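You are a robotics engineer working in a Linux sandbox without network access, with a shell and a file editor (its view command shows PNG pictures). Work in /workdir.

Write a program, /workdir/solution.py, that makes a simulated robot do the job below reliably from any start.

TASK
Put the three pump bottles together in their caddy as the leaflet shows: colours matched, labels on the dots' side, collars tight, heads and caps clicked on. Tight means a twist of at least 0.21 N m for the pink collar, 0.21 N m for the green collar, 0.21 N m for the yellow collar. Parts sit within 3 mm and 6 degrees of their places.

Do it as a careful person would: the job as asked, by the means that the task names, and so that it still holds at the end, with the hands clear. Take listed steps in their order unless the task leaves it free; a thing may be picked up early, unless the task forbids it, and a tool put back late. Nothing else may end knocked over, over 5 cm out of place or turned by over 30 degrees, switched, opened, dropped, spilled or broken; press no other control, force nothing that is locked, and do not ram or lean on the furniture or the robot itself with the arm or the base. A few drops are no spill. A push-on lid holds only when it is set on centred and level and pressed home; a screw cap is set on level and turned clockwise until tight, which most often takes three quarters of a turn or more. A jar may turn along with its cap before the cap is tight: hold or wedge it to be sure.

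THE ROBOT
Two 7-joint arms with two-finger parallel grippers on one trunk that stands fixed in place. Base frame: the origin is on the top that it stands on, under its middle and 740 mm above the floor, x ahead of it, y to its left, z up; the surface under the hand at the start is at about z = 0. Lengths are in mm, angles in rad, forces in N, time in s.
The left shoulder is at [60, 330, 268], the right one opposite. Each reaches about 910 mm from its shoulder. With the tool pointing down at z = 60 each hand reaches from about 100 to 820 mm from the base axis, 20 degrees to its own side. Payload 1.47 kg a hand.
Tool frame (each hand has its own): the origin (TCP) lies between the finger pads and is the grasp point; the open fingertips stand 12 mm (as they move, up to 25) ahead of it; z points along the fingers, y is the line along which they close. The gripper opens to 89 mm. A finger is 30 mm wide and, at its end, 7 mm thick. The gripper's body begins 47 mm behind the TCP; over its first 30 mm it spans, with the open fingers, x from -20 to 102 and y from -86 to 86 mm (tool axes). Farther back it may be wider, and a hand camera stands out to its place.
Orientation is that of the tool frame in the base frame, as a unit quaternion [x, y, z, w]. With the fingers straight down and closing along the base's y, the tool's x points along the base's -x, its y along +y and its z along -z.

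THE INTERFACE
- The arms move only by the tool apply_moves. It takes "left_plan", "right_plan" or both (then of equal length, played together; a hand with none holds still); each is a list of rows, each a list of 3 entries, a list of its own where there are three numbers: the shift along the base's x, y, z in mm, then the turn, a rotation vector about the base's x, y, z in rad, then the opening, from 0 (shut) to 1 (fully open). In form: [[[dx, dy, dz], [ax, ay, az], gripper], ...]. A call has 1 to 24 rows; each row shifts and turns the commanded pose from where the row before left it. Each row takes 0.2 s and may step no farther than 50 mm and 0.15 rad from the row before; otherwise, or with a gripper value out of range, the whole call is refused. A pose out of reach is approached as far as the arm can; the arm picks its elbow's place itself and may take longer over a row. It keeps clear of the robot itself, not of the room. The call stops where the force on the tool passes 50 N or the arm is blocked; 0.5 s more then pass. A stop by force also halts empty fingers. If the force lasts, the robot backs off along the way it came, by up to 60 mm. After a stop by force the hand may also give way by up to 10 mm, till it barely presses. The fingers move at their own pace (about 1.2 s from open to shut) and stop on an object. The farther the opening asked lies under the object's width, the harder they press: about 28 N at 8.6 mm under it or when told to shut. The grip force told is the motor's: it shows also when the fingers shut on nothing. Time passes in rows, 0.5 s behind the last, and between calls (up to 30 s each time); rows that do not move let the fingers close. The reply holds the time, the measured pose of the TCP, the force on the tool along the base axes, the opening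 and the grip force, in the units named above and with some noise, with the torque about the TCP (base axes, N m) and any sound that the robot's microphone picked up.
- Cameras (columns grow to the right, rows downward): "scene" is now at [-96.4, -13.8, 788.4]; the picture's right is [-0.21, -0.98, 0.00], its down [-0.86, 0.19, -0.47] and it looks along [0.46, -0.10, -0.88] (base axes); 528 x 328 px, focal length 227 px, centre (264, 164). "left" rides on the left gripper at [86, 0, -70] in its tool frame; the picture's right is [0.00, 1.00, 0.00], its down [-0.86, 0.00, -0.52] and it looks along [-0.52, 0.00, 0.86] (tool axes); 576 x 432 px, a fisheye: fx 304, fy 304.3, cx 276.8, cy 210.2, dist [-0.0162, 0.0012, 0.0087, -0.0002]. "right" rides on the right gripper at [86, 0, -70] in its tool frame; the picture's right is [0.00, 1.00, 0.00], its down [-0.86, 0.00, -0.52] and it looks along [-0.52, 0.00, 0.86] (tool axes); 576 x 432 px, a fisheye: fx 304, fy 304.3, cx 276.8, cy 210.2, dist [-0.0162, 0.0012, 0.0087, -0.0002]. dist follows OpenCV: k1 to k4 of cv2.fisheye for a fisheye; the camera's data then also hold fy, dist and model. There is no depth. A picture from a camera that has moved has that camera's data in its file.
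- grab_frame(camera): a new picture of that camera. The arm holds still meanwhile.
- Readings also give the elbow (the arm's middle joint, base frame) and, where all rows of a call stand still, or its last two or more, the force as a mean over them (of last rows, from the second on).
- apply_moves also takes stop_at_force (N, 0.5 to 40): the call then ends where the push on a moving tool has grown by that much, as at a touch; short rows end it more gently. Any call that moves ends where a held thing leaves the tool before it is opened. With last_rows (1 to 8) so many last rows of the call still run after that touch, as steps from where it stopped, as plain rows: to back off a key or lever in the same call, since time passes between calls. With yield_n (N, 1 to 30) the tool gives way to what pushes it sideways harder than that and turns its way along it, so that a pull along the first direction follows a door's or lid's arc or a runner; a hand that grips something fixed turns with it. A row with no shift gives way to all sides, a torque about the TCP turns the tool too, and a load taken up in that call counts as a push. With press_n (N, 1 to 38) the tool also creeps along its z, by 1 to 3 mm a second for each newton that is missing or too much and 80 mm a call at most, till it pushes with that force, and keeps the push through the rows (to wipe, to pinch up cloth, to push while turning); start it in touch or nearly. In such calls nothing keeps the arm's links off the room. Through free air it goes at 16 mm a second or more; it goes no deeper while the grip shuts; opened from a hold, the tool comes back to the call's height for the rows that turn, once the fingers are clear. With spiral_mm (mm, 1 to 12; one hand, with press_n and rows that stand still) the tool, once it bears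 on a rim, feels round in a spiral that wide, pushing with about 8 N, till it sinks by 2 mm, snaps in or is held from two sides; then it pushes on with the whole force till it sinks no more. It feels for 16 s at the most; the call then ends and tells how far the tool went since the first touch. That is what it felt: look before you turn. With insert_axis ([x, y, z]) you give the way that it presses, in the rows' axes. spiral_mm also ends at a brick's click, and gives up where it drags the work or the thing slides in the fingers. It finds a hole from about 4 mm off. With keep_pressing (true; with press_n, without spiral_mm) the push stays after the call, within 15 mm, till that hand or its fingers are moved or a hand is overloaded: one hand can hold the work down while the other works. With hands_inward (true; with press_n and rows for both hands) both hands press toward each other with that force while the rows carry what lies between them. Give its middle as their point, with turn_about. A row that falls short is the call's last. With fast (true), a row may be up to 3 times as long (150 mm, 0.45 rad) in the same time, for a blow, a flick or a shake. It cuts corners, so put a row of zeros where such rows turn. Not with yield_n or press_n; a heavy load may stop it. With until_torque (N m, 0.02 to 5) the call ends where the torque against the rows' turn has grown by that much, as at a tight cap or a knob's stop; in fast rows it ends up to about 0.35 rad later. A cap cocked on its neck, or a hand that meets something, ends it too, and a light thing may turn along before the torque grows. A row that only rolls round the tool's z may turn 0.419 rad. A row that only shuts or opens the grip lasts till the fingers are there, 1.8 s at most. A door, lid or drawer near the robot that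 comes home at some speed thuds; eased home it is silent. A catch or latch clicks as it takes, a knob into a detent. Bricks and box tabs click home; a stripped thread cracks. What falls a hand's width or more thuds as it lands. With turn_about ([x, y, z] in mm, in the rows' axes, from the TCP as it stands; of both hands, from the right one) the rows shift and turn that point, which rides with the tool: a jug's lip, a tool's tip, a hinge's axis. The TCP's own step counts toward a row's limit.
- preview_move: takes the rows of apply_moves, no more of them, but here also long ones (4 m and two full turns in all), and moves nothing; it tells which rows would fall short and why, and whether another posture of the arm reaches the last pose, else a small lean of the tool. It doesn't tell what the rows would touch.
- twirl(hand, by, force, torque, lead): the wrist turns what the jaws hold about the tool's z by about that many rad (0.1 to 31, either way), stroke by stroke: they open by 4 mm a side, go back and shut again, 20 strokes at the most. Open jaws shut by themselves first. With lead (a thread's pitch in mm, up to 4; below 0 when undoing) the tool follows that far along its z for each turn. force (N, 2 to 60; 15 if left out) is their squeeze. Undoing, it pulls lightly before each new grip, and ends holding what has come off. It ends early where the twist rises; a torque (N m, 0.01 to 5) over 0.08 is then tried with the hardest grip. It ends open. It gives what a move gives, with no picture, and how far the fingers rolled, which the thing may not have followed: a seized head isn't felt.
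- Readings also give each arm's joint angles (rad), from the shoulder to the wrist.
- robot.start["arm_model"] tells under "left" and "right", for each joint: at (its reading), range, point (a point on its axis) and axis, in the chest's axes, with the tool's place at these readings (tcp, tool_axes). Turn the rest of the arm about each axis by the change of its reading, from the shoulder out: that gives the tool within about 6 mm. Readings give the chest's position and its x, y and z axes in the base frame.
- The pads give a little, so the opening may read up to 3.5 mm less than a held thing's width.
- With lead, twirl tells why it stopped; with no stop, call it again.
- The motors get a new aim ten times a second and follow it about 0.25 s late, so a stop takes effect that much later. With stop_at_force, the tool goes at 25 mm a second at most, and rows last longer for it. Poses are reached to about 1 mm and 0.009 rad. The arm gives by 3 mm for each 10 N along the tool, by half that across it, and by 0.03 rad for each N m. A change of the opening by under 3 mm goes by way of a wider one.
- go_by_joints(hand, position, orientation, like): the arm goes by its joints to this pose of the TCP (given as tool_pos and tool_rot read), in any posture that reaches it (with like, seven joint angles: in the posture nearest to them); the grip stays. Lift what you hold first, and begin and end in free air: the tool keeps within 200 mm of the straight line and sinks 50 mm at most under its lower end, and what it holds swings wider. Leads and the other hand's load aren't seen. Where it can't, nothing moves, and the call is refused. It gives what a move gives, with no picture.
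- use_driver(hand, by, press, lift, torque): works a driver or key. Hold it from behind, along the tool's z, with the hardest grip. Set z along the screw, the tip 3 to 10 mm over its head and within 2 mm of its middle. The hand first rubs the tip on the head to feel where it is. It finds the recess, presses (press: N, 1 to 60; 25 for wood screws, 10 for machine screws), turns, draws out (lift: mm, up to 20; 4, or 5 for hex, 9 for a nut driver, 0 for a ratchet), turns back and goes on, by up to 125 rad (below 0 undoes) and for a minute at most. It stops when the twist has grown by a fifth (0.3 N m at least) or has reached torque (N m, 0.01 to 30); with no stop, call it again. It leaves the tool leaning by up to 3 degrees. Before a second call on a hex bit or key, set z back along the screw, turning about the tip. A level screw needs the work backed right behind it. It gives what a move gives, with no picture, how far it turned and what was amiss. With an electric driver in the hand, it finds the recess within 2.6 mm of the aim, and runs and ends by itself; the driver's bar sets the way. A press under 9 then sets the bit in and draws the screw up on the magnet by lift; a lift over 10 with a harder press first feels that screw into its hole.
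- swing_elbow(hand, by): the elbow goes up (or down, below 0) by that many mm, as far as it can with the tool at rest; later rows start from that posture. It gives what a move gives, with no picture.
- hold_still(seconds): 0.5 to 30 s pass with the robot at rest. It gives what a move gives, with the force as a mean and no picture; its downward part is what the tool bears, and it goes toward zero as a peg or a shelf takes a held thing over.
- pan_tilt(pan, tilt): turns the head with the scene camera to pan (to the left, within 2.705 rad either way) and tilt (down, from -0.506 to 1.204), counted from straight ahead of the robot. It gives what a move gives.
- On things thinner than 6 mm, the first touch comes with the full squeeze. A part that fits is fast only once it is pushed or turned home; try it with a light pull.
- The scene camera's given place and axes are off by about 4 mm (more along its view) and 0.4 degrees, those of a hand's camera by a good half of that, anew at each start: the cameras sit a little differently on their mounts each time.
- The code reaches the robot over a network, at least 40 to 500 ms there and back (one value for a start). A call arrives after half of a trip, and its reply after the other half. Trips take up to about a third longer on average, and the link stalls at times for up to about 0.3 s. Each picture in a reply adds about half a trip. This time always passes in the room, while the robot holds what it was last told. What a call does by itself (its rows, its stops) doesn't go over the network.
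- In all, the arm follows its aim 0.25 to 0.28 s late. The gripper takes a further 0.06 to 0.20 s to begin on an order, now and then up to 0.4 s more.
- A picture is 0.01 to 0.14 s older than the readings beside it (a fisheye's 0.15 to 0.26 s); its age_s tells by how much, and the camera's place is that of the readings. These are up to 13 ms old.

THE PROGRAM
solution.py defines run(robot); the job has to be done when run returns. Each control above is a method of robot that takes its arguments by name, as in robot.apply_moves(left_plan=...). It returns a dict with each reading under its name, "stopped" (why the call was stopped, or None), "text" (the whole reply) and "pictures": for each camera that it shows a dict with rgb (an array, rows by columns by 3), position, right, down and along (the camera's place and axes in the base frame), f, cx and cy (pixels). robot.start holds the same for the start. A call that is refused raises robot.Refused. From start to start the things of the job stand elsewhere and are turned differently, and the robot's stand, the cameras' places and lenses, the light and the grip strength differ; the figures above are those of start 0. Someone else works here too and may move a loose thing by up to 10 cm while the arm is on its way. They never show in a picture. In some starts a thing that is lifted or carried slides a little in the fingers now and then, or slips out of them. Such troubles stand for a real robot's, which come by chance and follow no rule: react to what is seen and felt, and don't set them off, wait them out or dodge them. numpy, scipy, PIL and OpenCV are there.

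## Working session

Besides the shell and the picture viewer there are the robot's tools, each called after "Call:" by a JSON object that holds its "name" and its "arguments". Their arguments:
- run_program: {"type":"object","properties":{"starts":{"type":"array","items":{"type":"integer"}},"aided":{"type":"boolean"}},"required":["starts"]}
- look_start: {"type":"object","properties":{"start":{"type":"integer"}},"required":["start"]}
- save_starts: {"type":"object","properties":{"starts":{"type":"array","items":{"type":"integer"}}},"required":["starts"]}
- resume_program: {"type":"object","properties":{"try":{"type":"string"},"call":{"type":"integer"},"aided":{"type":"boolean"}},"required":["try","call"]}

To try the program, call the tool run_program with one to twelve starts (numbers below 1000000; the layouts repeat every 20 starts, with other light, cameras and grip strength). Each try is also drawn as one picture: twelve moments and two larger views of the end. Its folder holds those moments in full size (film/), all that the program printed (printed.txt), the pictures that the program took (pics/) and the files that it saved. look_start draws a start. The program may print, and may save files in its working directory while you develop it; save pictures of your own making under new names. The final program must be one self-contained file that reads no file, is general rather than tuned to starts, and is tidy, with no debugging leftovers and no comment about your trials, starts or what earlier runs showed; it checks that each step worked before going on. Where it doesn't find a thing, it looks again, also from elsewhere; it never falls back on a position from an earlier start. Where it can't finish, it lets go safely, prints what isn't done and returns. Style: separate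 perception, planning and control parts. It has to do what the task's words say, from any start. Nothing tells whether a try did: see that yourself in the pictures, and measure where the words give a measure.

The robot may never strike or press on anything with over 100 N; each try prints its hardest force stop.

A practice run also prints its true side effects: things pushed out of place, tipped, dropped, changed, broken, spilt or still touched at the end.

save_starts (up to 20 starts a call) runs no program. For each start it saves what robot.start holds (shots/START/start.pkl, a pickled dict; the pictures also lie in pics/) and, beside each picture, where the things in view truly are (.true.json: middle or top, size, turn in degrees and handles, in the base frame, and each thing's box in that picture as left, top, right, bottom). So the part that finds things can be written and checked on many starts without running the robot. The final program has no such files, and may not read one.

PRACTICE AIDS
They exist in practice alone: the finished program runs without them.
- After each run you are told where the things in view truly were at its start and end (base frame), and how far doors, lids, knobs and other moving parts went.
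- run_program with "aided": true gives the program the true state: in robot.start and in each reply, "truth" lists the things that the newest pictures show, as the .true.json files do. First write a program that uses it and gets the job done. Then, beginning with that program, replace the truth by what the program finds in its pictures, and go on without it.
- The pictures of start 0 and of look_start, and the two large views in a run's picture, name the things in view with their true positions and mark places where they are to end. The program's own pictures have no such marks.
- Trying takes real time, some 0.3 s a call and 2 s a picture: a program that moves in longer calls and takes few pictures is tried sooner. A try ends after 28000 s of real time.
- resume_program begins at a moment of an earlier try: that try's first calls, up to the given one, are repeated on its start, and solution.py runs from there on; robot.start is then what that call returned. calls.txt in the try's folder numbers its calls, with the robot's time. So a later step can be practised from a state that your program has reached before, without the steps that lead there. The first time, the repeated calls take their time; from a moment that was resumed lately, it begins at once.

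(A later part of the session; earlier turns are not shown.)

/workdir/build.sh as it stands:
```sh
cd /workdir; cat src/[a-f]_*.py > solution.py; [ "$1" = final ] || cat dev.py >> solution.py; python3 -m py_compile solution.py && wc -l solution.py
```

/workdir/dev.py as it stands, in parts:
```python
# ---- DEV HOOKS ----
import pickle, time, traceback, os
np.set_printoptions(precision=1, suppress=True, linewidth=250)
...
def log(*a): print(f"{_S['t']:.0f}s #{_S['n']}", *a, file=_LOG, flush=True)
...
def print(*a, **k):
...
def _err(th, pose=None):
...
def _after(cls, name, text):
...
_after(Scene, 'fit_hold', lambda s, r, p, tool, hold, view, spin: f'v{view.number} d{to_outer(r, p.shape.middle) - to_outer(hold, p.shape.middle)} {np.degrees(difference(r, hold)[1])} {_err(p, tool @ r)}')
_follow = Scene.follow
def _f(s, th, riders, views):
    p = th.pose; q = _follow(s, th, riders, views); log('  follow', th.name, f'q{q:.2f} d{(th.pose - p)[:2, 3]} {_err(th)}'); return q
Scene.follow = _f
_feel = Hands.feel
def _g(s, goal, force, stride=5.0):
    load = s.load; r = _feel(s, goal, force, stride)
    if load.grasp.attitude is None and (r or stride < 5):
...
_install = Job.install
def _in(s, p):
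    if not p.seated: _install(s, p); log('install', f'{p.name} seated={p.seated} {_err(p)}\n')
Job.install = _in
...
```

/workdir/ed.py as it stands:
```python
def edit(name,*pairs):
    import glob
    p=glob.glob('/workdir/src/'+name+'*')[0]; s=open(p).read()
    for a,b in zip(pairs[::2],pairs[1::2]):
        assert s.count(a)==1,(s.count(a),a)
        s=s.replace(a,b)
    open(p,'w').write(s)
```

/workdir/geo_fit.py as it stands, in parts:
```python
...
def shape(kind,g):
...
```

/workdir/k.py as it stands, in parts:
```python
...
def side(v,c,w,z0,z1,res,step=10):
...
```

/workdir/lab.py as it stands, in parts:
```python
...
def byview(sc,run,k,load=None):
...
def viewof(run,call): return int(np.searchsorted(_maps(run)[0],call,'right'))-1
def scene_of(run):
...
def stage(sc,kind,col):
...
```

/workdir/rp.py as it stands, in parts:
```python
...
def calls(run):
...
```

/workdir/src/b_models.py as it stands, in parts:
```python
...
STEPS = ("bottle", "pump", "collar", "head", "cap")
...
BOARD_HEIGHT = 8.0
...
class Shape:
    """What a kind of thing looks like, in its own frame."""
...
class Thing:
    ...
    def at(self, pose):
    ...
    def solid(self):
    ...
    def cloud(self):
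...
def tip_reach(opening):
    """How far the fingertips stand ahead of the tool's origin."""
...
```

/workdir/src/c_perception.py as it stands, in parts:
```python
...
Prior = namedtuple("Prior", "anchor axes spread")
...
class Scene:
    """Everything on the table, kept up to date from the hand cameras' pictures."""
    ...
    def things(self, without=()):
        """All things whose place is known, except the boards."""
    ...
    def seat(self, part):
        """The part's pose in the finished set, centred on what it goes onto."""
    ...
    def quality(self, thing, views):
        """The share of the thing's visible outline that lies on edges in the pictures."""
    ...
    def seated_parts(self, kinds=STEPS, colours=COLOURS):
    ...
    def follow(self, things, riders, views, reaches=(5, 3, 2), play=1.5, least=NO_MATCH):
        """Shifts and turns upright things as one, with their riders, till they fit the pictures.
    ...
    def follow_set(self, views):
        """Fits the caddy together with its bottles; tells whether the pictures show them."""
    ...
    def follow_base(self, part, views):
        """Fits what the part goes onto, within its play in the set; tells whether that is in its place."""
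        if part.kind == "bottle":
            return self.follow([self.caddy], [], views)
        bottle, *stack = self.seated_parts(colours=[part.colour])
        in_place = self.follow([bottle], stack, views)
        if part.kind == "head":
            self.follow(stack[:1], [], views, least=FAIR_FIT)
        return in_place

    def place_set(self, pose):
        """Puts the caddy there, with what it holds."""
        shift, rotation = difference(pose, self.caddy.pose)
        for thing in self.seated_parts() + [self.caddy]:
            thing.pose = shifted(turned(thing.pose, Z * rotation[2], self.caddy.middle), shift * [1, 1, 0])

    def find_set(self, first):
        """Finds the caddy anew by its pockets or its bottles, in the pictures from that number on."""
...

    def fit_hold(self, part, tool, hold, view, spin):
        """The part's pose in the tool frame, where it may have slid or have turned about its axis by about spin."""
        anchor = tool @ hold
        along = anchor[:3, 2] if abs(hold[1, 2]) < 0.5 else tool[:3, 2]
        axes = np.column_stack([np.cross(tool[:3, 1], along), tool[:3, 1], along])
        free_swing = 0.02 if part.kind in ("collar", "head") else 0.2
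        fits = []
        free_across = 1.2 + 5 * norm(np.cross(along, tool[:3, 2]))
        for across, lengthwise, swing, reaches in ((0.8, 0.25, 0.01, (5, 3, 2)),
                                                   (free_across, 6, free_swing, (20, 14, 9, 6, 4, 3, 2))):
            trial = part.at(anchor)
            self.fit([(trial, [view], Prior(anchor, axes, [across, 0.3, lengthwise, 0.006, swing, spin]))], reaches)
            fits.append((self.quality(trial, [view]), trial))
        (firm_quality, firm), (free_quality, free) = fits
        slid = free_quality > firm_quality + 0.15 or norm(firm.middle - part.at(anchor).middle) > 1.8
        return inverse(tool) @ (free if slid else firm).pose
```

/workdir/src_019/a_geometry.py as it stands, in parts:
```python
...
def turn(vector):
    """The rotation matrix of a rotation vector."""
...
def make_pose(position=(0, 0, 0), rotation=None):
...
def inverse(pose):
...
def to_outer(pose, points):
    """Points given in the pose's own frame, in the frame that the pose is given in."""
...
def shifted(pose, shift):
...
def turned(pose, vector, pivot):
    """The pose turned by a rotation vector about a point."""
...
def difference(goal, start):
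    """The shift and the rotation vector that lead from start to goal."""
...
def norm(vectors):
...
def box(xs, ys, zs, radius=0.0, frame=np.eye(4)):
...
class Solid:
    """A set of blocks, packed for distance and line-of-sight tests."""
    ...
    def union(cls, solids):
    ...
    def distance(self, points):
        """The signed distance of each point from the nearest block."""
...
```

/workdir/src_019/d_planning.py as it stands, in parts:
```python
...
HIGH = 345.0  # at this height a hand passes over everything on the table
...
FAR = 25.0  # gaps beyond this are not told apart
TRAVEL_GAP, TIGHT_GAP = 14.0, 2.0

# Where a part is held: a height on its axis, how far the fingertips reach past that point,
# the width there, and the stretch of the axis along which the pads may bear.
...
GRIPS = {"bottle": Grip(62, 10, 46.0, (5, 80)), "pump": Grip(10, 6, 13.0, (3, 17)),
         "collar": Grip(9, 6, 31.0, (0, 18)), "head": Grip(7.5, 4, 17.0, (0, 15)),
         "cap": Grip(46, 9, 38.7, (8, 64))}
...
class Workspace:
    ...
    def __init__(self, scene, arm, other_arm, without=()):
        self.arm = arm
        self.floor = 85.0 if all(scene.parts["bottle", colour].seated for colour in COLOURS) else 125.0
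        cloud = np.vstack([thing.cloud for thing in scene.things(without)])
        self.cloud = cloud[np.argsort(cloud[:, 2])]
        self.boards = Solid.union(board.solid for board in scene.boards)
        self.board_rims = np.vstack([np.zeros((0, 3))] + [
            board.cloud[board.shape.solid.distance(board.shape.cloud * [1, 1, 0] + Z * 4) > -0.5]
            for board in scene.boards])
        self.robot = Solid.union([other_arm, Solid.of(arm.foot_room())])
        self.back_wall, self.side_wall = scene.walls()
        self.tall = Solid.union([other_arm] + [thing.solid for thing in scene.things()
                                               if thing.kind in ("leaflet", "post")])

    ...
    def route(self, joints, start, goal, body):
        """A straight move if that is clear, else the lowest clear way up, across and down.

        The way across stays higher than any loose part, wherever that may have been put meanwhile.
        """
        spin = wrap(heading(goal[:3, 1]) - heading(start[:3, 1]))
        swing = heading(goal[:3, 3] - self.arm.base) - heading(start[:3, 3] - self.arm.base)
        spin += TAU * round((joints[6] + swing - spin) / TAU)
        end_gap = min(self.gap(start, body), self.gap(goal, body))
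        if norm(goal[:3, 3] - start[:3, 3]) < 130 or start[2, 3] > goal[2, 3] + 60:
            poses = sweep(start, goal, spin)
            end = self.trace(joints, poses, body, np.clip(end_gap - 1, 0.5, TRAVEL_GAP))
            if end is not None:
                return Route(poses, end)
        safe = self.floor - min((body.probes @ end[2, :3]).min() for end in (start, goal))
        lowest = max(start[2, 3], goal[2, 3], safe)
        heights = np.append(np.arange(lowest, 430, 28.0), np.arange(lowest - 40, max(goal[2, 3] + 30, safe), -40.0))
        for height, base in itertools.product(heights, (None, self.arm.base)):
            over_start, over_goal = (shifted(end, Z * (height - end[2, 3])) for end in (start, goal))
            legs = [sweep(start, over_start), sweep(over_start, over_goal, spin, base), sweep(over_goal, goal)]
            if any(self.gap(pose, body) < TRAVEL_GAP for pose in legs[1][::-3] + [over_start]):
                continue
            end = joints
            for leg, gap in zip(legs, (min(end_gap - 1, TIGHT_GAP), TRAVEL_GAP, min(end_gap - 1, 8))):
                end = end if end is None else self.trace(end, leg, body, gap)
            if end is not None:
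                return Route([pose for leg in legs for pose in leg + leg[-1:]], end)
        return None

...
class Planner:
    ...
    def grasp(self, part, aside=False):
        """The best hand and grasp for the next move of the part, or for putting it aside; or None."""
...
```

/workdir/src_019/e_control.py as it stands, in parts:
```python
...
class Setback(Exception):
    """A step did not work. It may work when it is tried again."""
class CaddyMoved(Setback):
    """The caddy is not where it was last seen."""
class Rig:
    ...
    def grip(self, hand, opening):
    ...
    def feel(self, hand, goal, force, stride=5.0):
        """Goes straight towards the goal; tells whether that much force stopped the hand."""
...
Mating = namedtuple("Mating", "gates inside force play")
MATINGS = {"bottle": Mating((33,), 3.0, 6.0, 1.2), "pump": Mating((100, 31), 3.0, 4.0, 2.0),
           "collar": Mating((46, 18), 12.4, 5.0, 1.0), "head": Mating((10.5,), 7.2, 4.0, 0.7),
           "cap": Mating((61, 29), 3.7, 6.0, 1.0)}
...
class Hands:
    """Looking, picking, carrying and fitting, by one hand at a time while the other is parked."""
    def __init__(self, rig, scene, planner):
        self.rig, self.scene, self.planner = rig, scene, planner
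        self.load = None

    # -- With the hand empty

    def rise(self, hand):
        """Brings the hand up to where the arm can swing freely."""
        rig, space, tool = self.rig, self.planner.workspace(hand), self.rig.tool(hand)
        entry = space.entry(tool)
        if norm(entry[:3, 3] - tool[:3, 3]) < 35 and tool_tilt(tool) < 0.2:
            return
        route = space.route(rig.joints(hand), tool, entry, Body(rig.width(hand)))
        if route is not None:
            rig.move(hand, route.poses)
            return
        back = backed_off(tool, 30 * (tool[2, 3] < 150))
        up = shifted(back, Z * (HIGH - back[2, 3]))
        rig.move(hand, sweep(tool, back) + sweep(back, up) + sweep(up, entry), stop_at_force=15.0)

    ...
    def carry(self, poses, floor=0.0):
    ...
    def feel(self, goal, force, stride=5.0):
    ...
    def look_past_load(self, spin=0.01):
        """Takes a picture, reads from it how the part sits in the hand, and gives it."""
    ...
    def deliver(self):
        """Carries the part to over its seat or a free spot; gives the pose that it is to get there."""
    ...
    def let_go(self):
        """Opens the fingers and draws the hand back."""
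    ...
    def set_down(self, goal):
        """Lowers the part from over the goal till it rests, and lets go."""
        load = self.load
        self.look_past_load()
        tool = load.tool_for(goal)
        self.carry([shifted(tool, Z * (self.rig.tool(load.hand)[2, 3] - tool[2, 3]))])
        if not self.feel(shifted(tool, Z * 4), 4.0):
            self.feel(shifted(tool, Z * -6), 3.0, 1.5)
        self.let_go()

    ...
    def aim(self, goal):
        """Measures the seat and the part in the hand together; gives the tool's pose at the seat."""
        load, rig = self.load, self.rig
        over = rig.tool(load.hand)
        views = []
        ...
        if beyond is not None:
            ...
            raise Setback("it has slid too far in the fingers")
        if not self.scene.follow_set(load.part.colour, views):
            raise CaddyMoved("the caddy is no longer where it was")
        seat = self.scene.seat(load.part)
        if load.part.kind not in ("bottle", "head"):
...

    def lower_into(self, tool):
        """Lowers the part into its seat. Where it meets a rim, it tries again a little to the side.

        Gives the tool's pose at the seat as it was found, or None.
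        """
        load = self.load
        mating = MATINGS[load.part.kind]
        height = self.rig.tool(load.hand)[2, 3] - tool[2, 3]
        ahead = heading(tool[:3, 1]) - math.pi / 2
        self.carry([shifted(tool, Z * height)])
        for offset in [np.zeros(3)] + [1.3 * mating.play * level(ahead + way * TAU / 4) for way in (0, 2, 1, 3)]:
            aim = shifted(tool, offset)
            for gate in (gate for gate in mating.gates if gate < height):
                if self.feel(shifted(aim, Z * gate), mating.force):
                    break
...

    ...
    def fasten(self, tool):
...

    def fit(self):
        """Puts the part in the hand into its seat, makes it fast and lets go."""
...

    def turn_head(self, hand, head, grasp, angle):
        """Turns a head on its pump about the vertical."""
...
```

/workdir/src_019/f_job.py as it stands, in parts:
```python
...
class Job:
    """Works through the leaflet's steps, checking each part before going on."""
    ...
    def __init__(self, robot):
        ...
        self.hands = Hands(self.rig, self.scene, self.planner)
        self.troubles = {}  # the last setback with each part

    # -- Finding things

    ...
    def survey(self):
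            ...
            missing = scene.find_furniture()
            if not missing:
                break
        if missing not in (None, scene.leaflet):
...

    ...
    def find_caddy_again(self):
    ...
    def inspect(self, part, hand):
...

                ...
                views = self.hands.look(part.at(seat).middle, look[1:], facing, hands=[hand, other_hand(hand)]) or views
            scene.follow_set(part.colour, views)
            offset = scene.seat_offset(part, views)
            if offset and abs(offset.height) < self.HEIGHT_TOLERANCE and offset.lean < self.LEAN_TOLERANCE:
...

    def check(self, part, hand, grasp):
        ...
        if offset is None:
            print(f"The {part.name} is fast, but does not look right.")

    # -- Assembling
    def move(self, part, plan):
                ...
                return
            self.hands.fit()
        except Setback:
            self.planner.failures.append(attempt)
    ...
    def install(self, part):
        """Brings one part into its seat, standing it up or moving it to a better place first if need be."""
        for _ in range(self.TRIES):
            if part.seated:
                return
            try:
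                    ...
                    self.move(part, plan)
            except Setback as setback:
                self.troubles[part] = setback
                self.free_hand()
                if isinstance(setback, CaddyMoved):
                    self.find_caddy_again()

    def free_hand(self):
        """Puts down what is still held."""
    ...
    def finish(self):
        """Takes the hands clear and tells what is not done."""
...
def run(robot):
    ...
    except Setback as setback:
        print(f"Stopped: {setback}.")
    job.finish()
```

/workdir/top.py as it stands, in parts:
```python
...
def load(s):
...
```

```bash
cd /workdir; cat > /tmp/e2.py <<'EOF'
from ed import edit
edit('c_',
'''            return self.follow([self.caddy], [], views)
''','''            self.follow([self.caddy], [], views)
            return True
''',
'''    def place_set(self, pose):
''','''    def is_raised(self, bottle, views):
        """Whether the pictures show a seated bottle well above its seat rather than in it."""
        raised = max(self.quality(bottle.at(shifted(bottle.pose, Z * rise)), views) for rise in range(8, 23))
        return raised > self.quality(bottle, views) + 0.1

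    def place_set(self, pose):
''')
edit('d_',
'''        heights = np.append(np.arange(lowest, 430, 28.0), np.arange(lowest - 40, max(goal[2, 3] + 30, safe), -40.0))
''','''        last_resort = max(min(start[2, 3], goal[2, 3]) + 30, safe)
        heights = np.append(np.arange(lowest, 430, 28.0), np.arange(lowest - 40, last_resort, -40.0))
''',
'''        self.boards = Solid.union(board.solid for board in scene.boards)
        self.board_rims = np.vstack([np.zeros((0, 3))] + [
            board.cloud[board.shape.solid.distance(board.shape.cloud * [1, 1, 0] + Z * 4) > -0.5]
            for board in scene.boards])
''','''        self.boards = Solid.union(BOARD_ROOM.solid.at(board.pose) for board in scene.boards)
        rim = BOARD_ROOM.cloud[BOARD_ROOM.solid.distance(BOARD_ROOM.cloud * [1, 1, 0] + Z * 4) > -0.5]
        self.board_rims = np.vstack([rim[:0]] + [to_outer(board.pose, rim) for board in scene.boards])
''',
'''TRAVEL_GAP, TIGHT_GAP = 14.0, 2.0
''','''TRAVEL_GAP, TIGHT_GAP = 14.0, 2.0
BOARD_ROOM = Shape([box((-121.5, 121.5), (-126.5, 126.5), (0, BOARD_HEIGHT), 10.0)], spacing=5.0)
''')
edit('e_',
'''        up = shifted(back, Z * (HIGH - back[2, 3]))
''','''        up = shifted(back, Z * max(230 - back[2, 3], 0))
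''',
'''                self.load = None
                raise Setback("it slipped out of the fingers")
''','''                self.load = None
                rig.grip(load.hand, load.grasp.width + 10)
                raise Setback("it slipped out of the fingers")
''',
'''Mating((10.5,), 7.2, 4.0, 0.7)''','''Mating((10.5,), 9.5, 4.0, 0.7)''',
'''        if not self.scene.follow_set(load.part.colour, views):
            raise CaddyMoved("the caddy is no longer where it was")
''','''        if not self.scene.follow_set(views):
            raise CaddyMoved("the caddy is no longer where it was")
        if not self.scene.follow_base(load.part, views):
            raise Setback("its bottle is not in its place")
''',
'''    def lower_into(self, tool):
        """Lowers the part into its seat. Where it meets a rim, it tries again a little to the side.

        Gives the tool's pose at the seat as it was found, or None.
        """
''','''    def height_over(self, tool):
        return self.rig.tool(self.load.hand)[2, 3] - tool[2, 3]

    def insertions(self, tool):
        """Lowers the part towards its seat, then again a little to each side.

        Yields the tool's pose at the seat each time that the part has got past the rims.
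        """
''',
'''        height = self.rig.tool(load.hand)[2, 3] - tool[2, 3]
        ahead =''','''        height = self.height_over(tool)
        ahead =''',
'''            height = self.rig.tool(load.hand)[2, 3] - tool[2, 3]
            if height < mating.inside:
                return aim
            height = min([gate for gate in mating.gates if gate > height], default=height + 3) + 0.1
            self.carry([shifted(aim, Z * height)])
        return None
''','''            if self.height_over(tool) < mating.inside:
                yield aim
            height = self.height_over(tool)
            height = min([gate for gate in mating.gates if gate > height], default=height + 3) + 0.1
            self.carry([shifted(aim, Z * height)])
''',
'''        self.carry([shifted(tool, Z * (self.rig.tool(load.hand)[2, 3] - tool[2, 3]))])
''','''        self.carry([shifted(tool, Z * self.height_over(tool))])
''')
s=open('src/e_control.py').read()
a=s.index('    def fit(self):'); b=s.index('    def turn_head')
s=s[:a]+'''    def is_stuck(self, tool):
        """Lifts the part a little. If the bottle comes along, sets both down again and tells so."""
        part = self.load.part
        if part.kind in ("bottle", "pump"):
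            return False
        self.carry([shifted(tool, Z * max(self.height_over(tool), 20))])
        if not self.scene.is_raised(self.scene.parts["bottle", part.colour], [self.look_past_load()]):
            return False
        self.feel(shifted(tool, Z * -3), 8.0, 2.5)
        return True

    def fit(self):
        """Puts the part in the hand into its seat and lets go; tells whether it was felt to get fast."""
        goal = self.deliver()
        height = self.rig.tool(self.load.hand)[2, 3]
        self.rig.snapped = False
        for _ in range(2):
            tool = self.aim(goal)
            fast = any(self.fasten(aim) for aim in self.insertions(tool))
            if fast or self.is_stuck(tool):
                self.let_go()
                return fast
            self.carry([shifted(tool, Z * (height - tool[2, 3]))])
        raise Setback("it does not go on")

'''+s[b:]
open('src/e_control.py','w').write(s)
edit('f_',
'''            scene.follow_set(part.colour, views)
''','''            if scene.follow_set(views):
                scene.follow_base(part, views)
''',
'''        self.troubles = {}  # the last setback with each part
''','''        self.troubles = {}  # the last setback with each part
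        self.doubts = {}  # what may be amiss with parts that are on
''',
'''            print(f"The {part.name} is fast, but does not look right.")
''','''            self.doubts[part] = "it is fast, but does not look right"
''',
'''            self.hands.fit()
''','''            if not self.hands.fit():
                self.doubts[part] = "it sticks to its bottle, but did not click or get tight"
''',
'''            except Setback as setback:
                self.troubles[part] = setback
                self.free_hand()
                if isinstance(setback, CaddyMoved):
                    self.find_caddy_again()
''','''            except (Setback, ValueError) as setback:
                self.troubles[part] = setback
                self.free_hand()
                if isinstance(setback, CaddyMoved):
                    self.find_caddy_again()
''',
'''        for _ in range(self.TRIES):
            if part.seated:
''','''        self.troubles.setdefault(part, "it could not be brought into a pose from which it goes on")
        for _ in range(self.TRIES):
            if part.seated:
''',
'''        if not missing:
            print''','''        for part, doubt in self.doubts.items():
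            print(f"Perhaps not done: the {part.name}: {doubt}.")
        if not missing and not self.doubts:
            print''',
'''        print(f"Stopped: {setback}.")
    job.finish()
''','''        print(f"Stopped: {setback}.")
    finally:
        job.finish()
''',
'''    except Setback as setback:
        print(f"Stopped''','''    except (Setback, ValueError) as setback:
        print(f"Stopped''')
s=open('dev.py').read()
a=s.index('_follow = Scene.follow'); b=s.index('_feel = Hands.feel')
s=s[:a]+'''_follow = Scene.follow
def _f(s, things, riders, views, *a, **k):
    th = things[0]; p = th.pose; r = _follow(s, things, riders, views, *a, **k)
    log('  follow', th.name, len(things), r, 'q', np.round([s.quality(t, views) for t in things], 2).tolist(), f'd{(th.pose - p)[:2, 3]} {_err(th)}'); return r
Scene.follow = _f
_after(Scene, 'is_raised', lambda s, r, b, v: f'{r} {_err(b)}')
'''+s[b:]
s=s.replace('''    if not p.seated: _install(s, p); log(''','''    if not p.seated: _install(s, p); log(''')
s+='''_fh = Job.free_hand
def _fh2(s):
    if isinstance(sys.exc_info()[1], ValueError): log('VALUEERROR', traceback.format_exc())
    _fh(s)
Job.free_hand = _fh2
'''
s=s.replace('import pickle, time, traceback, os','import pickle, time, traceback, os, sys')
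open('dev.py','w').write(s)
EOF
python3 /tmp/e2.py && sh build.sh; grep -n "head\|follow" runs/019_start116/log.txt | sed -n '/pink head right/,$p' | head -50 | cut -c1-170
```

```text
2634 solution.py
148:1018s #489 grasp pink head right tilt0>seat open31 
153:1041s #506   follow caddy q0.41 d[ 1.6 -0.3] err[ 0.4 -0.6 -1. ] tilt 0+0 yaw+0
154:1041s #506   follow pink bottle q0.80 d[-0.4 -0.3] err[-1.3 -0.6 -0.7] tilt 0+0 yaw+0
155:1041s #506   follow pink pump q0.61 d[0.7 0.1] err[-0.6 -0.8 -0.3] tilt 0+0
186:1076s #539   follow caddy q0.60 d[-0.6  0.1] err[-0.2 -0.5 -0.9] tilt 0+0 yaw+0
187:1076s #539   follow pink bottle q0.00 d[0. 0.] err[34.1 83.7 22.3] tilt 116-116
188:1076s #539   follow pink pump q0.08 d[0. 0.] err[40.9 99.3 50.7] tilt 116-116
196:1096s #557   follow caddy q0.58 d[ 0.3 -0. ] err[ 0.  -0.5 -0.9] tilt 0+0 yaw+0
197:1096s #557   follow pink bottle q0.00 d[0. 0.] err[34.4 83.5 22.3] tilt 116-116
198:1096s #557   follow pink pump q0.07 d[0. 0.] err[41.1 99.2 50.8] tilt 116-116
207:1133s #586 still_there pink head False err[-3.7 -0.2 -3.2] tilt 0+0 yaw-0 
208:1133s #586 update pink head q0.86 lead1.40 since97 err[-0.7  0.3 -0.5] tilt 0+0 yaw-1 
209:1133s #586 grasp pink head right tilt0>seat open31 
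214:1156s #604   follow caddy q0.63 d[-0.3  0.1] err[-0.2 -0.4 -0.9] tilt 0+0 yaw+0
215:1156s #604   follow pink bottle q0.04 d[0. 0.] err[34.1 83.5 22.5] tilt 116-116
216:1156s #604   follow pink pump q0.10 d[0. 0.] err[40.9 99.2 50.9] tilt 116-116
224:1172s #619   follow caddy q0.63 d[ 0.2 -0. ] err[ 0.  -0.4 -0.9] tilt 0+0 yaw+0
225:1172s #619   follow pink bottle q0.04 d[0. 0.] err[34.4 83.6 22.5] tilt 116-116
226:1172s #619   follow pink pump q0.07 d[0. 0.] err[41.1 99.3 50.9] tilt 116-116
234:1188s #635   follow caddy q0.63 d[-0.3  0. ] err[-0.3 -0.4 -0.9] tilt 0+0 yaw+0
235:1188s #635   follow pink bottle q0.03 d[0. 0.] err[34.1 83.7 22.5] tilt 116-116
236:1188s #635   follow pink pump q0.10 d[0. 0.] err[40.9 99.3 50.9] tilt 116-116
244:1217s #653 TRUTH MOVE pink pump head [574.0, -418.0, 102.0] -75.0 9 -> [572.0, -418.0, 382.0] -75.0 7
245:1221s #654 TRUTH MOVE pink pump head [572.0, -418.0, 382.0] -75.0 7 -> [509.0, -448.0, 383.0] 113.0 7
246:1222s #655 TRUTH MOVE pink pump head [509.0, -448.0, 383.0] 113.0 7 -> [583.0, -474.0, 68.0] 151.0 55
248:1223s #656 TRUTH MOVE pink pump head [583.0, -474.0, 68.0] 151.0 55 -> [730.0, -683.0, 11.0] 103.0 90
250:1225s #660 update pink head q0.64 lead0.03 since107 err[-4.9  2.2  8.4] tilt 90-65 
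251:1233s #666 still_there pink head False err[-4.9  2.2  8.4] tilt 90-65 
252:1233s #666 update pink head q0.89 lead0.00 since109 err[-0.4  1.6 -0. ] tilt 90-0 
253:1240s #672 update pink head q0.89 lead0.00 since109 err[-0.2  1.   0.2] tilt 90+0 
254:1246s #678 update pink head q0.90 lead0.00 since109 err[-0.1  0.9  0.2] tilt 90+0 
255:1252s #684 update pink head q0.90 lead0.00 since109 err[ 0.2 -0.5  0.4] tilt 90+0 
262:1259s #687 update pink head q0.91 lead0.00 since109 err[-0.1  0.1  0.5] tilt 90-0 
263:1266s #693 update pink head q0.91 lead0.00 since109 err[-0.1  1.   0.1] tilt 90+0 
264:1274s #699 update pink head q0.90 lead0.00 since109 err[ 0.2 -0.4  0.3] tilt 90-0 
265:1279s #705 update pink head q0.91 lead0.00 since109 err[-0.3  1.   0.2] tilt 90-0 
266:1285s #711 update pink head q0.84 lead0.00 since109 err[ 0.1  0.6 -5.5] tilt 90+0 
269:1292s #717 update pink head q0.91 lead0.00 since109 err[ 0.2 -0.6  0.1] tilt 90-0 
270:1298s #723 update pink head q0.85 lead0.00 since109 err[ 0.3 -0.  -5.7] tilt 90-0 
271:1304s #729 update pink head q0.91 lead0.00 since109 err[-0.3  1.1  0.2] tilt 90-0 
272:1310s #735 update pink head q0.91 lead0.00 since109 err[-0.3  1.1  0.2] tilt 90-0 
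273:1318s #741 update pink head q0.91 lead0.00 since109 err[-0.3  1.1  0.2] tilt 90-0 
276:1325s #747 update pink head q0.89 lead0.00 since109 err[ 0.1 -0.7  0.4] tilt 90-0 
277:1332s #753 update pink head q0.86 lead0.00 since109 err[ 0.2  0.2 -5.6] tilt 90+0 
278:1338s #759 still_there pink head False err[ 0.2  0.2 -5.6] tilt 90+0 
279:1338s #759 update pink head q0.84 lead0.00 since139 err[ 0.9  0.6 -1. ] tilt 90-80 
280:1343s #765 update pink head q0.82 lead0.00 since139 err[-2.   0.3 -3.5] tilt 90-90 
281:1348s #771 update pink head q0.89 lead0.00 since139 err[-0.3  0.8  0.3] tilt 90-0 
284:1354s #777 update pink head q0.83 lead0.00 since139 err[ 0.3 -0.9 -5.4] tilt 90+0 
285:1360s #783 update pink head q0.91 lead0.00 since139 err[-0.2  1.   0.2] tilt 90-0 
```

```bash
cd /workdir; grep -n "find_set\|no longer where" runs/019_start109/log.txt | head -12 | cut -c1-160; cat > u3.py <<'EOF'
from lab import *
import re
def events(run):
    out=[]; name=None
    for l in open(run+'/log.txt'):
        m=re.search(r'#(\d+) grasp (\w+) (\w+) \w+ tilt\d+>seat',l)
        if m: name=(m[3],m[2])
        m=re.search(r'#(\d+) +follow caddy q([\d.]+)',l)
        if m and name: out.append((int(m[1]),name,float(m[2])))
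    return out
for run in sys.argv[1:]:
    run='runs/019_start'+run; seen=set()
    for call,name,q in events(run):
        if name in seen and q>.38: continue
        seen.add(name)
        sc=scene_of(run); p=stage(sc,*name); p.pose=None
        k=viewof(run,call); v=byview(sc,run,k)
        hold=make_pose((0,0,GRIPS[p.kind].height+tip_reach(GRIPS[p.kind].width)-GRIPS[p.kind].depth),turn(X*math.pi))
        v.robot_solid=Solid.union([v.robot_solid,p.at(v.tool@hold).solid])
        old=sc.caddy.pose; ok=sc.follow_set([v]); qs=[round(sc.quality(t,[v]),2) for t in [sc.caddy]+sc.seated_parts(STEPS[:1])]
        b=sc.follow_base(p,[v]); txt=''
        if p.kind in STEPS[2:]:
            B=sc.parts['bottle',p.colour]; txt=f'raised {sc.is_raised(B,[v])}'
            for dz in (12,18):
                for t in sc.seated_parts(colours=[p.colour]): t.pose=shifted(t.pose,Z*-dz)
                txt+=f' {sc.is_raised(B,[v])}'
                for t in sc.seated_parts(colours=[p.colour]): t.pose=shifted(t.pose,Z*dz)
        print(run[-3:],call,name,'old q',q,ok,np.array(qs),(sc.caddy.pose-old)[:2,3],b,txt,flush=True)
EOF
timeout 550 python3 u3.py 109 113 2>&1 | cut -c1-200 | head -70
```

```text
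63:534s #298 SETBACK the caddy is no longer where it was
66:632s #362 find_set err[-2.1 -0.5 -0. ] tilt 0+0 yaw+0 
107:794s #452 SETBACK the caddy is no longer where it was
110:896s #516 find_set err[-2.  -0.5 -0.1] tilt 0+0 yaw+0 
145:1153s #610 SETBACK the caddy is no longer where it was
148:1252s #675 find_set err[-2.  -0.5 -0. ] tilt 0+0 yaw+0 
155:1307s #703 SETBACK the caddy is no longer where it was
158:1409s #766 find_set err[-2.2 -0.6 -0.1] tilt 0+0 yaw+0 
183:1632s #850 SETBACK the caddy is no longer where it was
186:1732s #916 find_set err[169.5  38.6  -0. ] tilt 0+0 yaw+1 
109 110 ('bottle', 'pink') old q 0.78 True [0.75] [0.15 0.15] True 
109 146 ('bottle', 'green') old q 0.85 True [0.84 0.  ] [0.39 0.11] True 
109 263 ('bottle', 'yellow') old q 0.61 True [0.24 0.   0.85] [-0.27 -0.07] True 
109 298 ('pump', 'pink') old q 0.37 True [0.26 0.77 0.79 0.  ] [ 0.6 -0.1] True 
109 412 ('pump', 'green') old q 0.44 True [0.42 0.61 0.62 0.8 ] [ 0.23 -0.49] True 
109 452 ('pump', 'yellow') old q 0.33 True [0.31 0.   0.78 0.75] [ 0.68 -0.24] True 
109 546 ('pump', 'yellow') old q 0.32 True [0.25 0.57 0.45 0.76] [ 0.3  -0.25] True 
109 571 ('collar', 'pink') old q 0.49 True [0.51 0.62 0.21 0.6 ] [ 0.29 -0.32] True raised False True True
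109 610 ('collar', 'green') old q 0.33 True [0.27 0.44 0.73 0.82] [ 0.69 -0.86] True raised False True True
109 703 ('collar', 'green') old q 0.31 True [0.19 0.39 0.69 0.85] [ 0.43 -0.35] True raised False True True
109 805 ('collar', 'green') old q 0.38 True [0.36 0.56 0.42 0.4 ] [ 0.09 -0.05] True raised False True True
109 850 ('collar', 'yellow') old q 0.3 True [0.29 0.45 0.   0.72] [ 0.52 -0.97] True raised False True True
109 1372 ('head', 'pink') old q 0.47 False [0. 0. 0. 0.] [0. 0.] False raised False False False
113 111 ('bottle', 'pink') old q 0.67 True [0.63] [0.36 0.39] True 
113 173 ('bottle', 'green') old q 0.74 True [0.73 0.  ] [0.11 0.57] True 
113 221 ('bottle', 'yellow') old q 0.61 True [0.61 0.   0.  ] [-0.03  1.27] True 
113 299 ('pump', 'pink') old q 0.52 True [0.49 0.76 0.67 0.56] [0.85 0.51] True 
113 335 ('pump', 'green') old q 0.35 True [0.39 0.75 0.68 0.67] [0.42 0.47] True 
113 455 ('pump', 'yellow') old q 0.48 True [0.6  0.73 0.68 0.78] [ 0.03 -0.04] True 
113 492 ('collar', 'pink') old q 0.36 True [0.37 0.71 0.15 0.74] [-0.25  0.05] True raised False True True
113 649 ('collar', 'green') old q 0.53 True [0.59 0.59 0.46 0.37] [0.47 0.28] True raised False True True
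113 697 ('collar', 'yellow') old q 0.54 True [0.62 0.52 0.54 0.45] [ 0.05 -0.26] True raised False True True
113 751 ('head', 'pink') old q 0.38 True [0.51 0.74 0.49 0.55] [0.3 0.2] True raised False True True
113 817 ('head', 'green') old q 0.51 True [0.71 0.7  0.69 0.47] [ 0.18 -0.24] True raised False True True
113 877 ('head', 'yellow') old q 0.53 True [0.55 0.53 0.42 0.52] [-0.49 -0.17] True raised False True True
113 915 ('cap', 'pink') old q 0.39 True [0.54 0.75 0.32 0.43] [ 0.87 -0.18] True raised False True True
113 979 ('cap', 'green') old q 0.49 True [0.48 0.52 0.52 0.58] [ 0.56 -0.06] True raised False True True
113 1022 ('cap', 'yellow') old q 0.53 True [0.59 0.31 0.29 0.39] [ 0.1  -0.36] True raised False True True
```

```bash
cd /workdir; cat > u4.py <<'EOF'
from lab import *
run='runs/019_start109'
for (c0,c1,name) in ((851,916,('collar','yellow')),(299,362,('pump','pink'))):
  for dx,dy,a in ((0,0,0),(60,-70,.3),(-30,20,-.2)):
    sc=scene_of(run); p=stage(sc,*name); true=sc.caddy.pose; first=sc.view_count
    for k in range(viewof(run,c1)-15,viewof(run,c1)+1): byview(sc,run,k)
    sc.place_set(shifted(turned(true,Z*a,true[:3,3]),[dx,dy,0])); t=time.time(); sc.find_set(first)
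    print(name,dx,dy,difference(sc.caddy.pose,true),'%.0fs'%(time.time()-t),flush=True)
run='runs/019_start113'
sc=scene_of(run); p=stage(sc,'pump','green'); p.pose=None
for k in (69,70):
    v=byview(sc,run,k); l=[l for l in open(run+'/calls.log') if l.startswith(f'{v.call} ') or l.startswith(f'{v.call-1} ')]; print(l[0][-60:])
    c=np.array(l[0].split('held [')[1].split(']')[0].split(),float)
    for spin in (0,):
      for dz in (0,5,-5,9):
        hold=make_pose(c+[0,0,-33.5+dz],turn(X*math.pi)); r=sc.fit_hold(p,v.tool,hold,v,.01); print(k,dz,to_outer(r,[0,0,-33.5])-c,np.degrees(difference(r,hold)[1]),r[:3,3]-(c+[0,0,-33.5]))
EOF
timeout 550 python3 u4.py 2>&1 | cut -c1-200 | head -70
```

```text
('collar', 'yellow') 0 0 (array([ 0.04, -0.2 , -0.  ]), array([ 0., -0., -0.])) 6s
('collar', 'yellow') 60 -70 (array([ 0.03, -0.2 , -0.  ]), array([-0.,  0., -0.])) 6s
('collar', 'yellow') -30 20 (array([ 0.03, -0.2 , -0.  ]), array([-0.,  0., -0.])) 5s
('pump', 'pink') 0 0 (array([ 0.29, -0.17, -0.  ]), array([-0.,  0., -0.])) 4s
('pump', 'pink') 60 -70 (array([ 0.29, -0.17,  0.  ]), array([-0.,  0., -0.])) 5s
('pump', 'pink') -30 20 (array([ 0.29, -0.17, -0.  ]), array([-0., -0., -0.])) 5s
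3] M [-0.02, -0.02, -0.04] w 12.8   held [-0.4  0.2 62.8] 0

69 0 [-0.35 -0.07  0.02] [0.21 0.44 0.02] [-0.61  0.06  0.02]
69 5 [-2.29  0.03  4.35] [ 0.21  2.95 -0.02] [-4.01  0.15  4.39]
69 -5 [-2.43  0.14  4.33] [ 0.02  2.78 -0.01] [-4.06  0.15  4.37]
69 9 [-2.24  0.11  3.89] [ 0.12  2.64 -0.01] [-3.78  0.18  3.92]
 0.0] M [0.0, -0.04, 0.02] w 12.8   held [-0.1 -0.2 63.3] 0

70 0 [-0.57  0.57  0.07] [-0.11  0.27  0.07] [-0.73  0.51  0.07]
70 5 [-4.06  0.46  6.08] [ 0.06 -0.73  0.02] [-3.63  0.5   6.09]
70 -5 [-0.86  0.57  0.57] [ 0.07  0.58 -0.01] [-1.2   0.62  0.57]
70 9 [-1.84  0.51  3.21] [-0.31  3.14  0.05] [-3.67  0.33  3.26]
```

```bash
cd /workdir; python3 - <<'EOF'
from ed import edit
edit('c_','free_across = 1.2 + 5 * norm(np.cross(along, tool[:3, 2]))','free_across = (0.2 if part.kind == "pump" else 1.2) + 5 * norm(np.cross(along, tool[:3, 2]))')
EOF
cat > u5.py <<'EOF'
from lab import *
import re
for run in ('113','109','110'):
  run='runs/019_start'+run; name=None
  for l in open(run+'/log.txt'):
    m=re.search(r'#(\d+) grasp (\w+) (\w+) \w+ tilt(\d+)>seat',l)
    if m: name=(m[3],m[2]); done=int(m[4])>0
    m=re.search(r'#(\d+) fit_hold v(\d+)',l)
    if m and name and name[0]==sys.argv[1] and not done:
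        done=True
        sc=scene_of(run); p=stage(sc,*name); p.pose=None
        v=byview(sc,run,int(m[2])); l=[l for l in open(run+'/calls.log') if l.startswith(f'{v.call-1} ')]
        if 'held' not in l[0]: continue
        c=np.array(l[0].split('held [')[1].split(']')[0].split(),float); cz={'pump':-33.5,'collar':9,'cap':32}[p.kind]; out=[]
        for dz in (0,5,-5,9):
            hold=make_pose(c+[0,0,cz+dz],turn(X*math.pi)); r=sc.fit_hold(p,v.tool,hold,v,.01); out.append(f'{r[:3,3]-(c+[0,0,cz])}{np.degrees(difference(r,hold)[1])[1]:.1f}')
        print(run[-3:],name,*out,flush=True)
EOF
timeout 550 python3 u5.py pump 2>&1 | cut -c1-200; timeout 550 python3 u5.py cap 2>&1 | cut -c1-200
```

```text
113 ('pump', 'pink') [0.2  0.08 0.12]-0.1 [-0.04  0.2   0.47]0.0 [-0.07  0.18  0.43]-0.1 [0.01 0.22 0.02]0.6
113 ('pump', 'green') [-0.61  0.06  0.02]0.4 [-1.82 -0.08  5.05]-1.7 [-0.08  0.11 -0.76]0.1 [-0.01  0.26 -0.38]0.4
113 ('pump', 'green') [-0.11  0.26  0.04]0.9 [-1.56  0.31  5.12]-2.1 [ 0.1   0.25 -0.22]1.0 [-1.51  0.45  8.95]-0.2
113 ('pump', 'yellow') [-0.92 -0.14 -0.16]1.1 [-1.2  -0.36  6.66]-7.1 [ 0.08 -0.13 -1.34]1.0 [-1.22 -0.34  6.72]-7.2
109 ('pump', 'pink') [-0.06  0.16 -0.04]1.2 [ 0.2   0.28 -0.24]1.4 [ 0.26  0.3  -0.49]1.4 [ 0.18  0.22 -0.26]1.4
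109 ('pump', 'pink') [ 0.21  0.26 -0.08]0.7 [-1.74  0.09  4.98]-1.9 [0.13 0.37 0.08]0.8 [0.14 0.22 0.03]0.8
109 ('pump', 'green') [-0.81  0.03 -0.02]0.9 [ 0.    0.05 -1.  ]0.7 [ 0.02  0.05 -1.03]0.7 [-0.7   0.09  3.34]-3.8
109 ('pump', 'yellow') [0.77 0.65 0.12]-0.1 [-0.71  0.81  5.48]-4.1 [0.02 0.53 1.41]0.2 [-0.72  0.54  5.59]-4.1
109 ('pump', 'yellow') [0.01 0.33 0.07]0.6 [-0.56  0.37  3.97]-3.4 [0.05 0.31 0.11]0.8 [-1.    0.35  8.92]0.0
110 ('pump', 'pink') [ 0.84 -0.04  0.02]0.4 [ 0.26 -0.03  0.53]1.0 [ 0.28 -0.04  0.47]1.1 [ 0.25 -0.    0.53]1.1
110 ('pump', 'pink') [-0.28  0.18 -0.09]0.6 [ 0.11  0.19 -0.67]0.7 [ 0.13  0.2  -0.72]0.7 [ 0.11  0.2  -0.68]0.7
110 ('pump', 'pink') [0.46 0.13 0.02]0.2 [0.05 0.27 0.44]0.6 [-0.06  0.11  1.01]-0.3 [0.   0.2  0.52]0.1
110 ('pump', 'green') [ 0.28 -0.03  0.11]0.3 [-1.6  -0.01  5.02]-1.8 [ 0.   -0.26  0.78]0.1 [-0.05 -0.05  0.73]0.3
110 ('pump', 'yellow') [ 0.16 -0.43 -0.  ]0.1 [-1.58 -0.58  5.01]-0.9 [ 0.04 -0.42  0.13]0.2 [ 0.02 -0.43  0.17]0.2
113 ('cap', 'pink') [-0.26  0.2   0.62]-1.8 [-0.97  0.19  2.06]0.2 [-1.05  0.22  2.31]0.8 [-1.14  0.21  2.66]1.5
113 ('cap', 'green') [-0.72  0.    0.39]-0.9 [-1.12 -0.07  2.18]2.8 [-1.14 -0.11  1.89]1.9 [-1.23 -0.19  1.78]1.3
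113 ('cap', 'yellow') [0.21 0.34 1.05]-1.1 [-0.37  0.37  3.48]3.5 [-0.31  0.41  3.58]4.1 [-0.47  0.39  3.56]3.4
110 ('cap', 'pink') [-0.27 -0.11  0.03]-0.4 [-0.57  0.03  1.46]2.6 [-0.6   0.03  1.63]2.9 [-0.8   0.15  2.82]5.7
110 ('cap', 'green') [ 0.01 -0.16  0.2 ]-0.0 [-0.26 -0.18  1.76]3.4 [-0.19 -0.18  1.17]2.1 [-0.25 -0.12  1.35]2.3
110 ('cap', 'yellow') [-0.09  0.08  0.77]-1.0 [-0.44  0.05  1.73]0.1 [-0.47  0.07  1.49]-0.6 [-0.58  0.05  2.25]1.0
```

```bash
cd /workdir; python3 - <<'EOF'
s=open('src/c_perception.py').read()
a=s.index('    def fit_hold(self')
s=s[:a]+'''    def fit_hold(self, part, tool, hold, view, spin):
        """The part's pose in the tool frame, where it may have slid or have turned about its axis by about spin.

        One camera tells distance poorly, so the part is taken to have stayed put unless the picture speaks against it.
        """
        anchor = tool @ hold
        along = anchor[:3, 2] if abs(hold[1, 2]) < 0.5 else tool[:3, 2]
        axes = np.column_stack([np.cross(tool[:3, 1], along), tool[:3, 1], along])
        slant = norm(np.cross(along, tool[:3, 2]))

        def attempt(slide, across, lengthwise, swing, reaches):
            trial = part.at(shifted(anchor, along * slide))
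            self.fit([(trial, [view], Prior(trial.pose, axes, [across, 0.3, lengthwise, 0.006, swing, spin]))], reaches)
            return self.quality(trial, [view]), trial

        firm_quality, firm = attempt(0, 0.8, 0.25, 0.01, (5, 3, 2))
        play = (0.2 if part.kind == "pump" else 1.0) + 5 * slant
        swing = 0.02 + 0.2 * slant * (part.kind not in ("collar", "head"))
        fits = [attempt(0, play, 6, swing, (20, 14, 9, 6, 4, 3, 2))]
        fits += [attempt(slide, play, 2, swing, (4, 3, 2)) for slide in (-9, -6, -3, 0, 3, 6, 9)]
        free_quality, free = max(fits, key=lambda fit: fit[0])
        slid = free_quality > firm_quality + 0.12 or norm(firm.middle - part.at(anchor).middle) > 1.8
        return inverse(tool) @ (free if slid else firm).pose
'''
open('src/c_perception.py','w').write(s)
EOF
for k in pump cap collar; do timeout 550 python3 u5.py $k 2>&1 | cut -c1-200; done
```

```text
113 ('pump', 'pink') [0.2  0.08 0.12]-0.1 [-0.09  0.23  0.32]0.3 [-0.08  0.21  0.49]0.0 [-0.01  0.06  0.26]0.1
113 ('pump', 'green') [-0.61  0.06  0.02]0.4 [-1.82 -0.08  5.05]-1.7 [-0.55 -0.19  3.8 ]-2.8 [-0.08  0.04 -0.61]0.2
113 ('pump', 'green') [-0.11  0.26  0.04]0.9 [-1.56  0.31  5.12]-2.1 [ 0.09  0.29 -0.19]0.9 [ 0.05  0.23 -0.1 ]0.9
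113 ('pump', 'yellow') [-0.92 -0.14 -0.16]1.1 [ 0.1  -0.12 -1.37]1.0 [ 0.   -0.11 -1.14]1.0 [ 0.05 -0.08 -1.24]1.0
109 ('pump', 'pink') [-0.06  0.16 -0.04]1.2 [ 0.21  0.19 -0.29]1.1 [0.04 0.25 0.59]0.4 [ 0.2   0.16 -0.34]1.3
109 ('pump', 'pink') [ 0.21  0.26 -0.08]0.7 [0.15 0.15 0.05]0.6 [0.11 0.3  0.06]0.6 [0.14 0.29 0.02]0.7
109 ('pump', 'green') [-0.81  0.03 -0.02]0.9 [-0.09  0.01 -0.64]0.4 [ 0.02  0.07 -1.02]0.6 [-0.    0.06 -0.98]0.6
109 ('pump', 'yellow') [0.77 0.65 0.12]-0.1 [0.08 0.5  0.85]0.4 [0.05 0.49 1.19]0.1 [-0.09  0.44  1.6 ]-0.3
109 ('pump', 'yellow') [0.01 0.33 0.07]0.6 [0.06 0.31 0.15]0.7 [0.03 0.33 0.1 ]0.7 [0.01 0.32 0.18]0.6
110 ('pump', 'pink') [ 0.84 -0.04  0.02]0.4 [ 0.29 -0.03  0.45]1.0 [ 0.28 -0.02  0.49]1.0 [ 0.24 -0.02  0.6 ]0.9
110 ('pump', 'pink') [-0.28  0.18 -0.09]0.6 [ 0.01  0.2  -0.26]0.4 [ 0.13  0.18 -0.74]0.7 [ 0.1   0.2  -0.64]0.6
110 ('pump', 'pink') [0.46 0.13 0.02]0.2 [0.12 0.21 0.28]0.7 [0.09 0.2  0.41]0.6 [0.13 0.18 0.22]0.8
110 ('pump', 'green') [ 0.28 -0.03  0.11]0.3 [-0.03 -0.13  0.75]0.2 [ 0.02 -0.04  0.48]0.5 [-0.04 -0.04  0.67]0.4
110 ('pump', 'yellow') [ 0.16 -0.43 -0.  ]0.1 [ 0.03 -0.42  0.17]0.2 [ 0.02 -0.43  0.17]0.1 [ 0.04 -0.43  0.04]0.2
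113 ('cap', 'pink') [-0.26  0.2   0.62]-1.8 [-0.92  0.21  1.56]-1.0 [-0.95  0.22  1.78]-0.5 [-0.94  0.19  1.76]-0.5
113 ('cap', 'green') [-0.72  0.    0.39]-0.9 [-0.94  0.03  1.15]0.5 [-0.92 -0.02  0.95]-0.0 [-0.92  0.04  1.  ]0.1
113 ('cap', 'yellow') [-0.45  0.34  2.63]0.7 [-0.92  0.33  3.69]0.8 [-0.49  0.35  2.83]1.3 [-0.6   0.38  3.24]1.7
110 ('cap', 'pink') [-0.27 -0.11  0.03]-0.4 [-0.43 -0.06  0.39]0.2 [-0.21 -0.11 -0.27]-1.0 [-0.29 -0.09 -0.1 ]-0.7
110 ('cap', 'green') [ 0.01 -0.16  0.2 ]-0.0 [-0.27 -0.19  0.62]0.5 [-0.25 -0.1   0.69]0.8 [-0.2  -0.12  0.61]0.5
110 ('cap', 'yellow') [-0.09  0.08  0.77]-1.0 [-0.72  0.06  2.03]-0.5 [-0.48  0.02  1.84]0.4 [-0.58  0.09  1.92]0.1
113 ('collar', 'pink') [-1.05  0.31  0.25]0.5 [-1.28  0.29  0.53]0.7 [-1.27  0.3   0.52]0.8 [-1.32  0.32  0.55]0.7
113 ('collar', 'pink') [-0.36  0.04  0.4 ]0.6 [-0.76  0.02  0.81]0.6 [-0.78  0.04  0.84]0.5 [-0.99  0.06  1.01]0.2
113 ('collar', 'green') [-0.26  0.5   0.23]0.3 [-0.41  0.49  0.41]0.4 [-0.36  0.48  0.37]0.5 [-0.55  0.48  0.54]0.2
113 ('collar', 'yellow') [-0.53 -0.11  0.55]0.8 [-1.35 -0.1   1.4 ]0.7 [-1.42 -0.11  1.47]0.6 [-1.38 -0.11  1.45]0.7
109 ('collar', 'pink') [-0.06  0.03  0.37]0.5 [-0.38  0.02  0.74]0.7 [-0.69  0.05  1.04]0.3 [-0.64  0.02  1.  ]0.3
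109 ('collar', 'green') [-0.23 -0.16  0.67]0.9 [-1.14 -0.21  1.64]0.4 [-0.89 -0.17  1.42]0.8 [-1.22 -0.18  1.7 ]0.2
109 ('collar', 'green') [-0.26 -0.42  0.21]0.4 [-0.35 -0.42  0.33]0.8 [-0.33 -0.42  0.32]0.8 [-0.38 -0.42  0.36]0.7
109 ('collar', 'green') [ 0.3  -0.08  0.09]0.1 [-0.39 -0.14  1.11]0.2 [-0.53 -0.15  1.26]0.0 [-0.46 -0.17  1.19]0.1
109 ('collar', 'yellow') [0.52 0.1  0.56]0.4 [-0.2   0.09  1.29]-0.2 [-0.46  0.13  1.53]-0.5 [-0.44  0.12  1.52]-0.5
110 ('collar', 'pink') [-0.01 -0.07  0.51]0.6 [-0.53 -0.01  1.1 ]0.4 [-0.71 -0.05  1.27]0.1 [-0.54 -0.    1.1 ]0.4
110 ('collar', 'green') [-0.13  0.31  0.54]0.7 [-0.96  0.3   1.48]0.4 [-0.83  0.31  1.34]0.5 [-0.85  0.31  1.35]0.5
110 ('collar', 'yellow') [ 0.02 -0.2   0.65]0.6 [-0.77 -0.2   1.46]0.2 [-0.78 -0.18  1.47]0.1 [-0.78 -0.19  1.47]0.1
```

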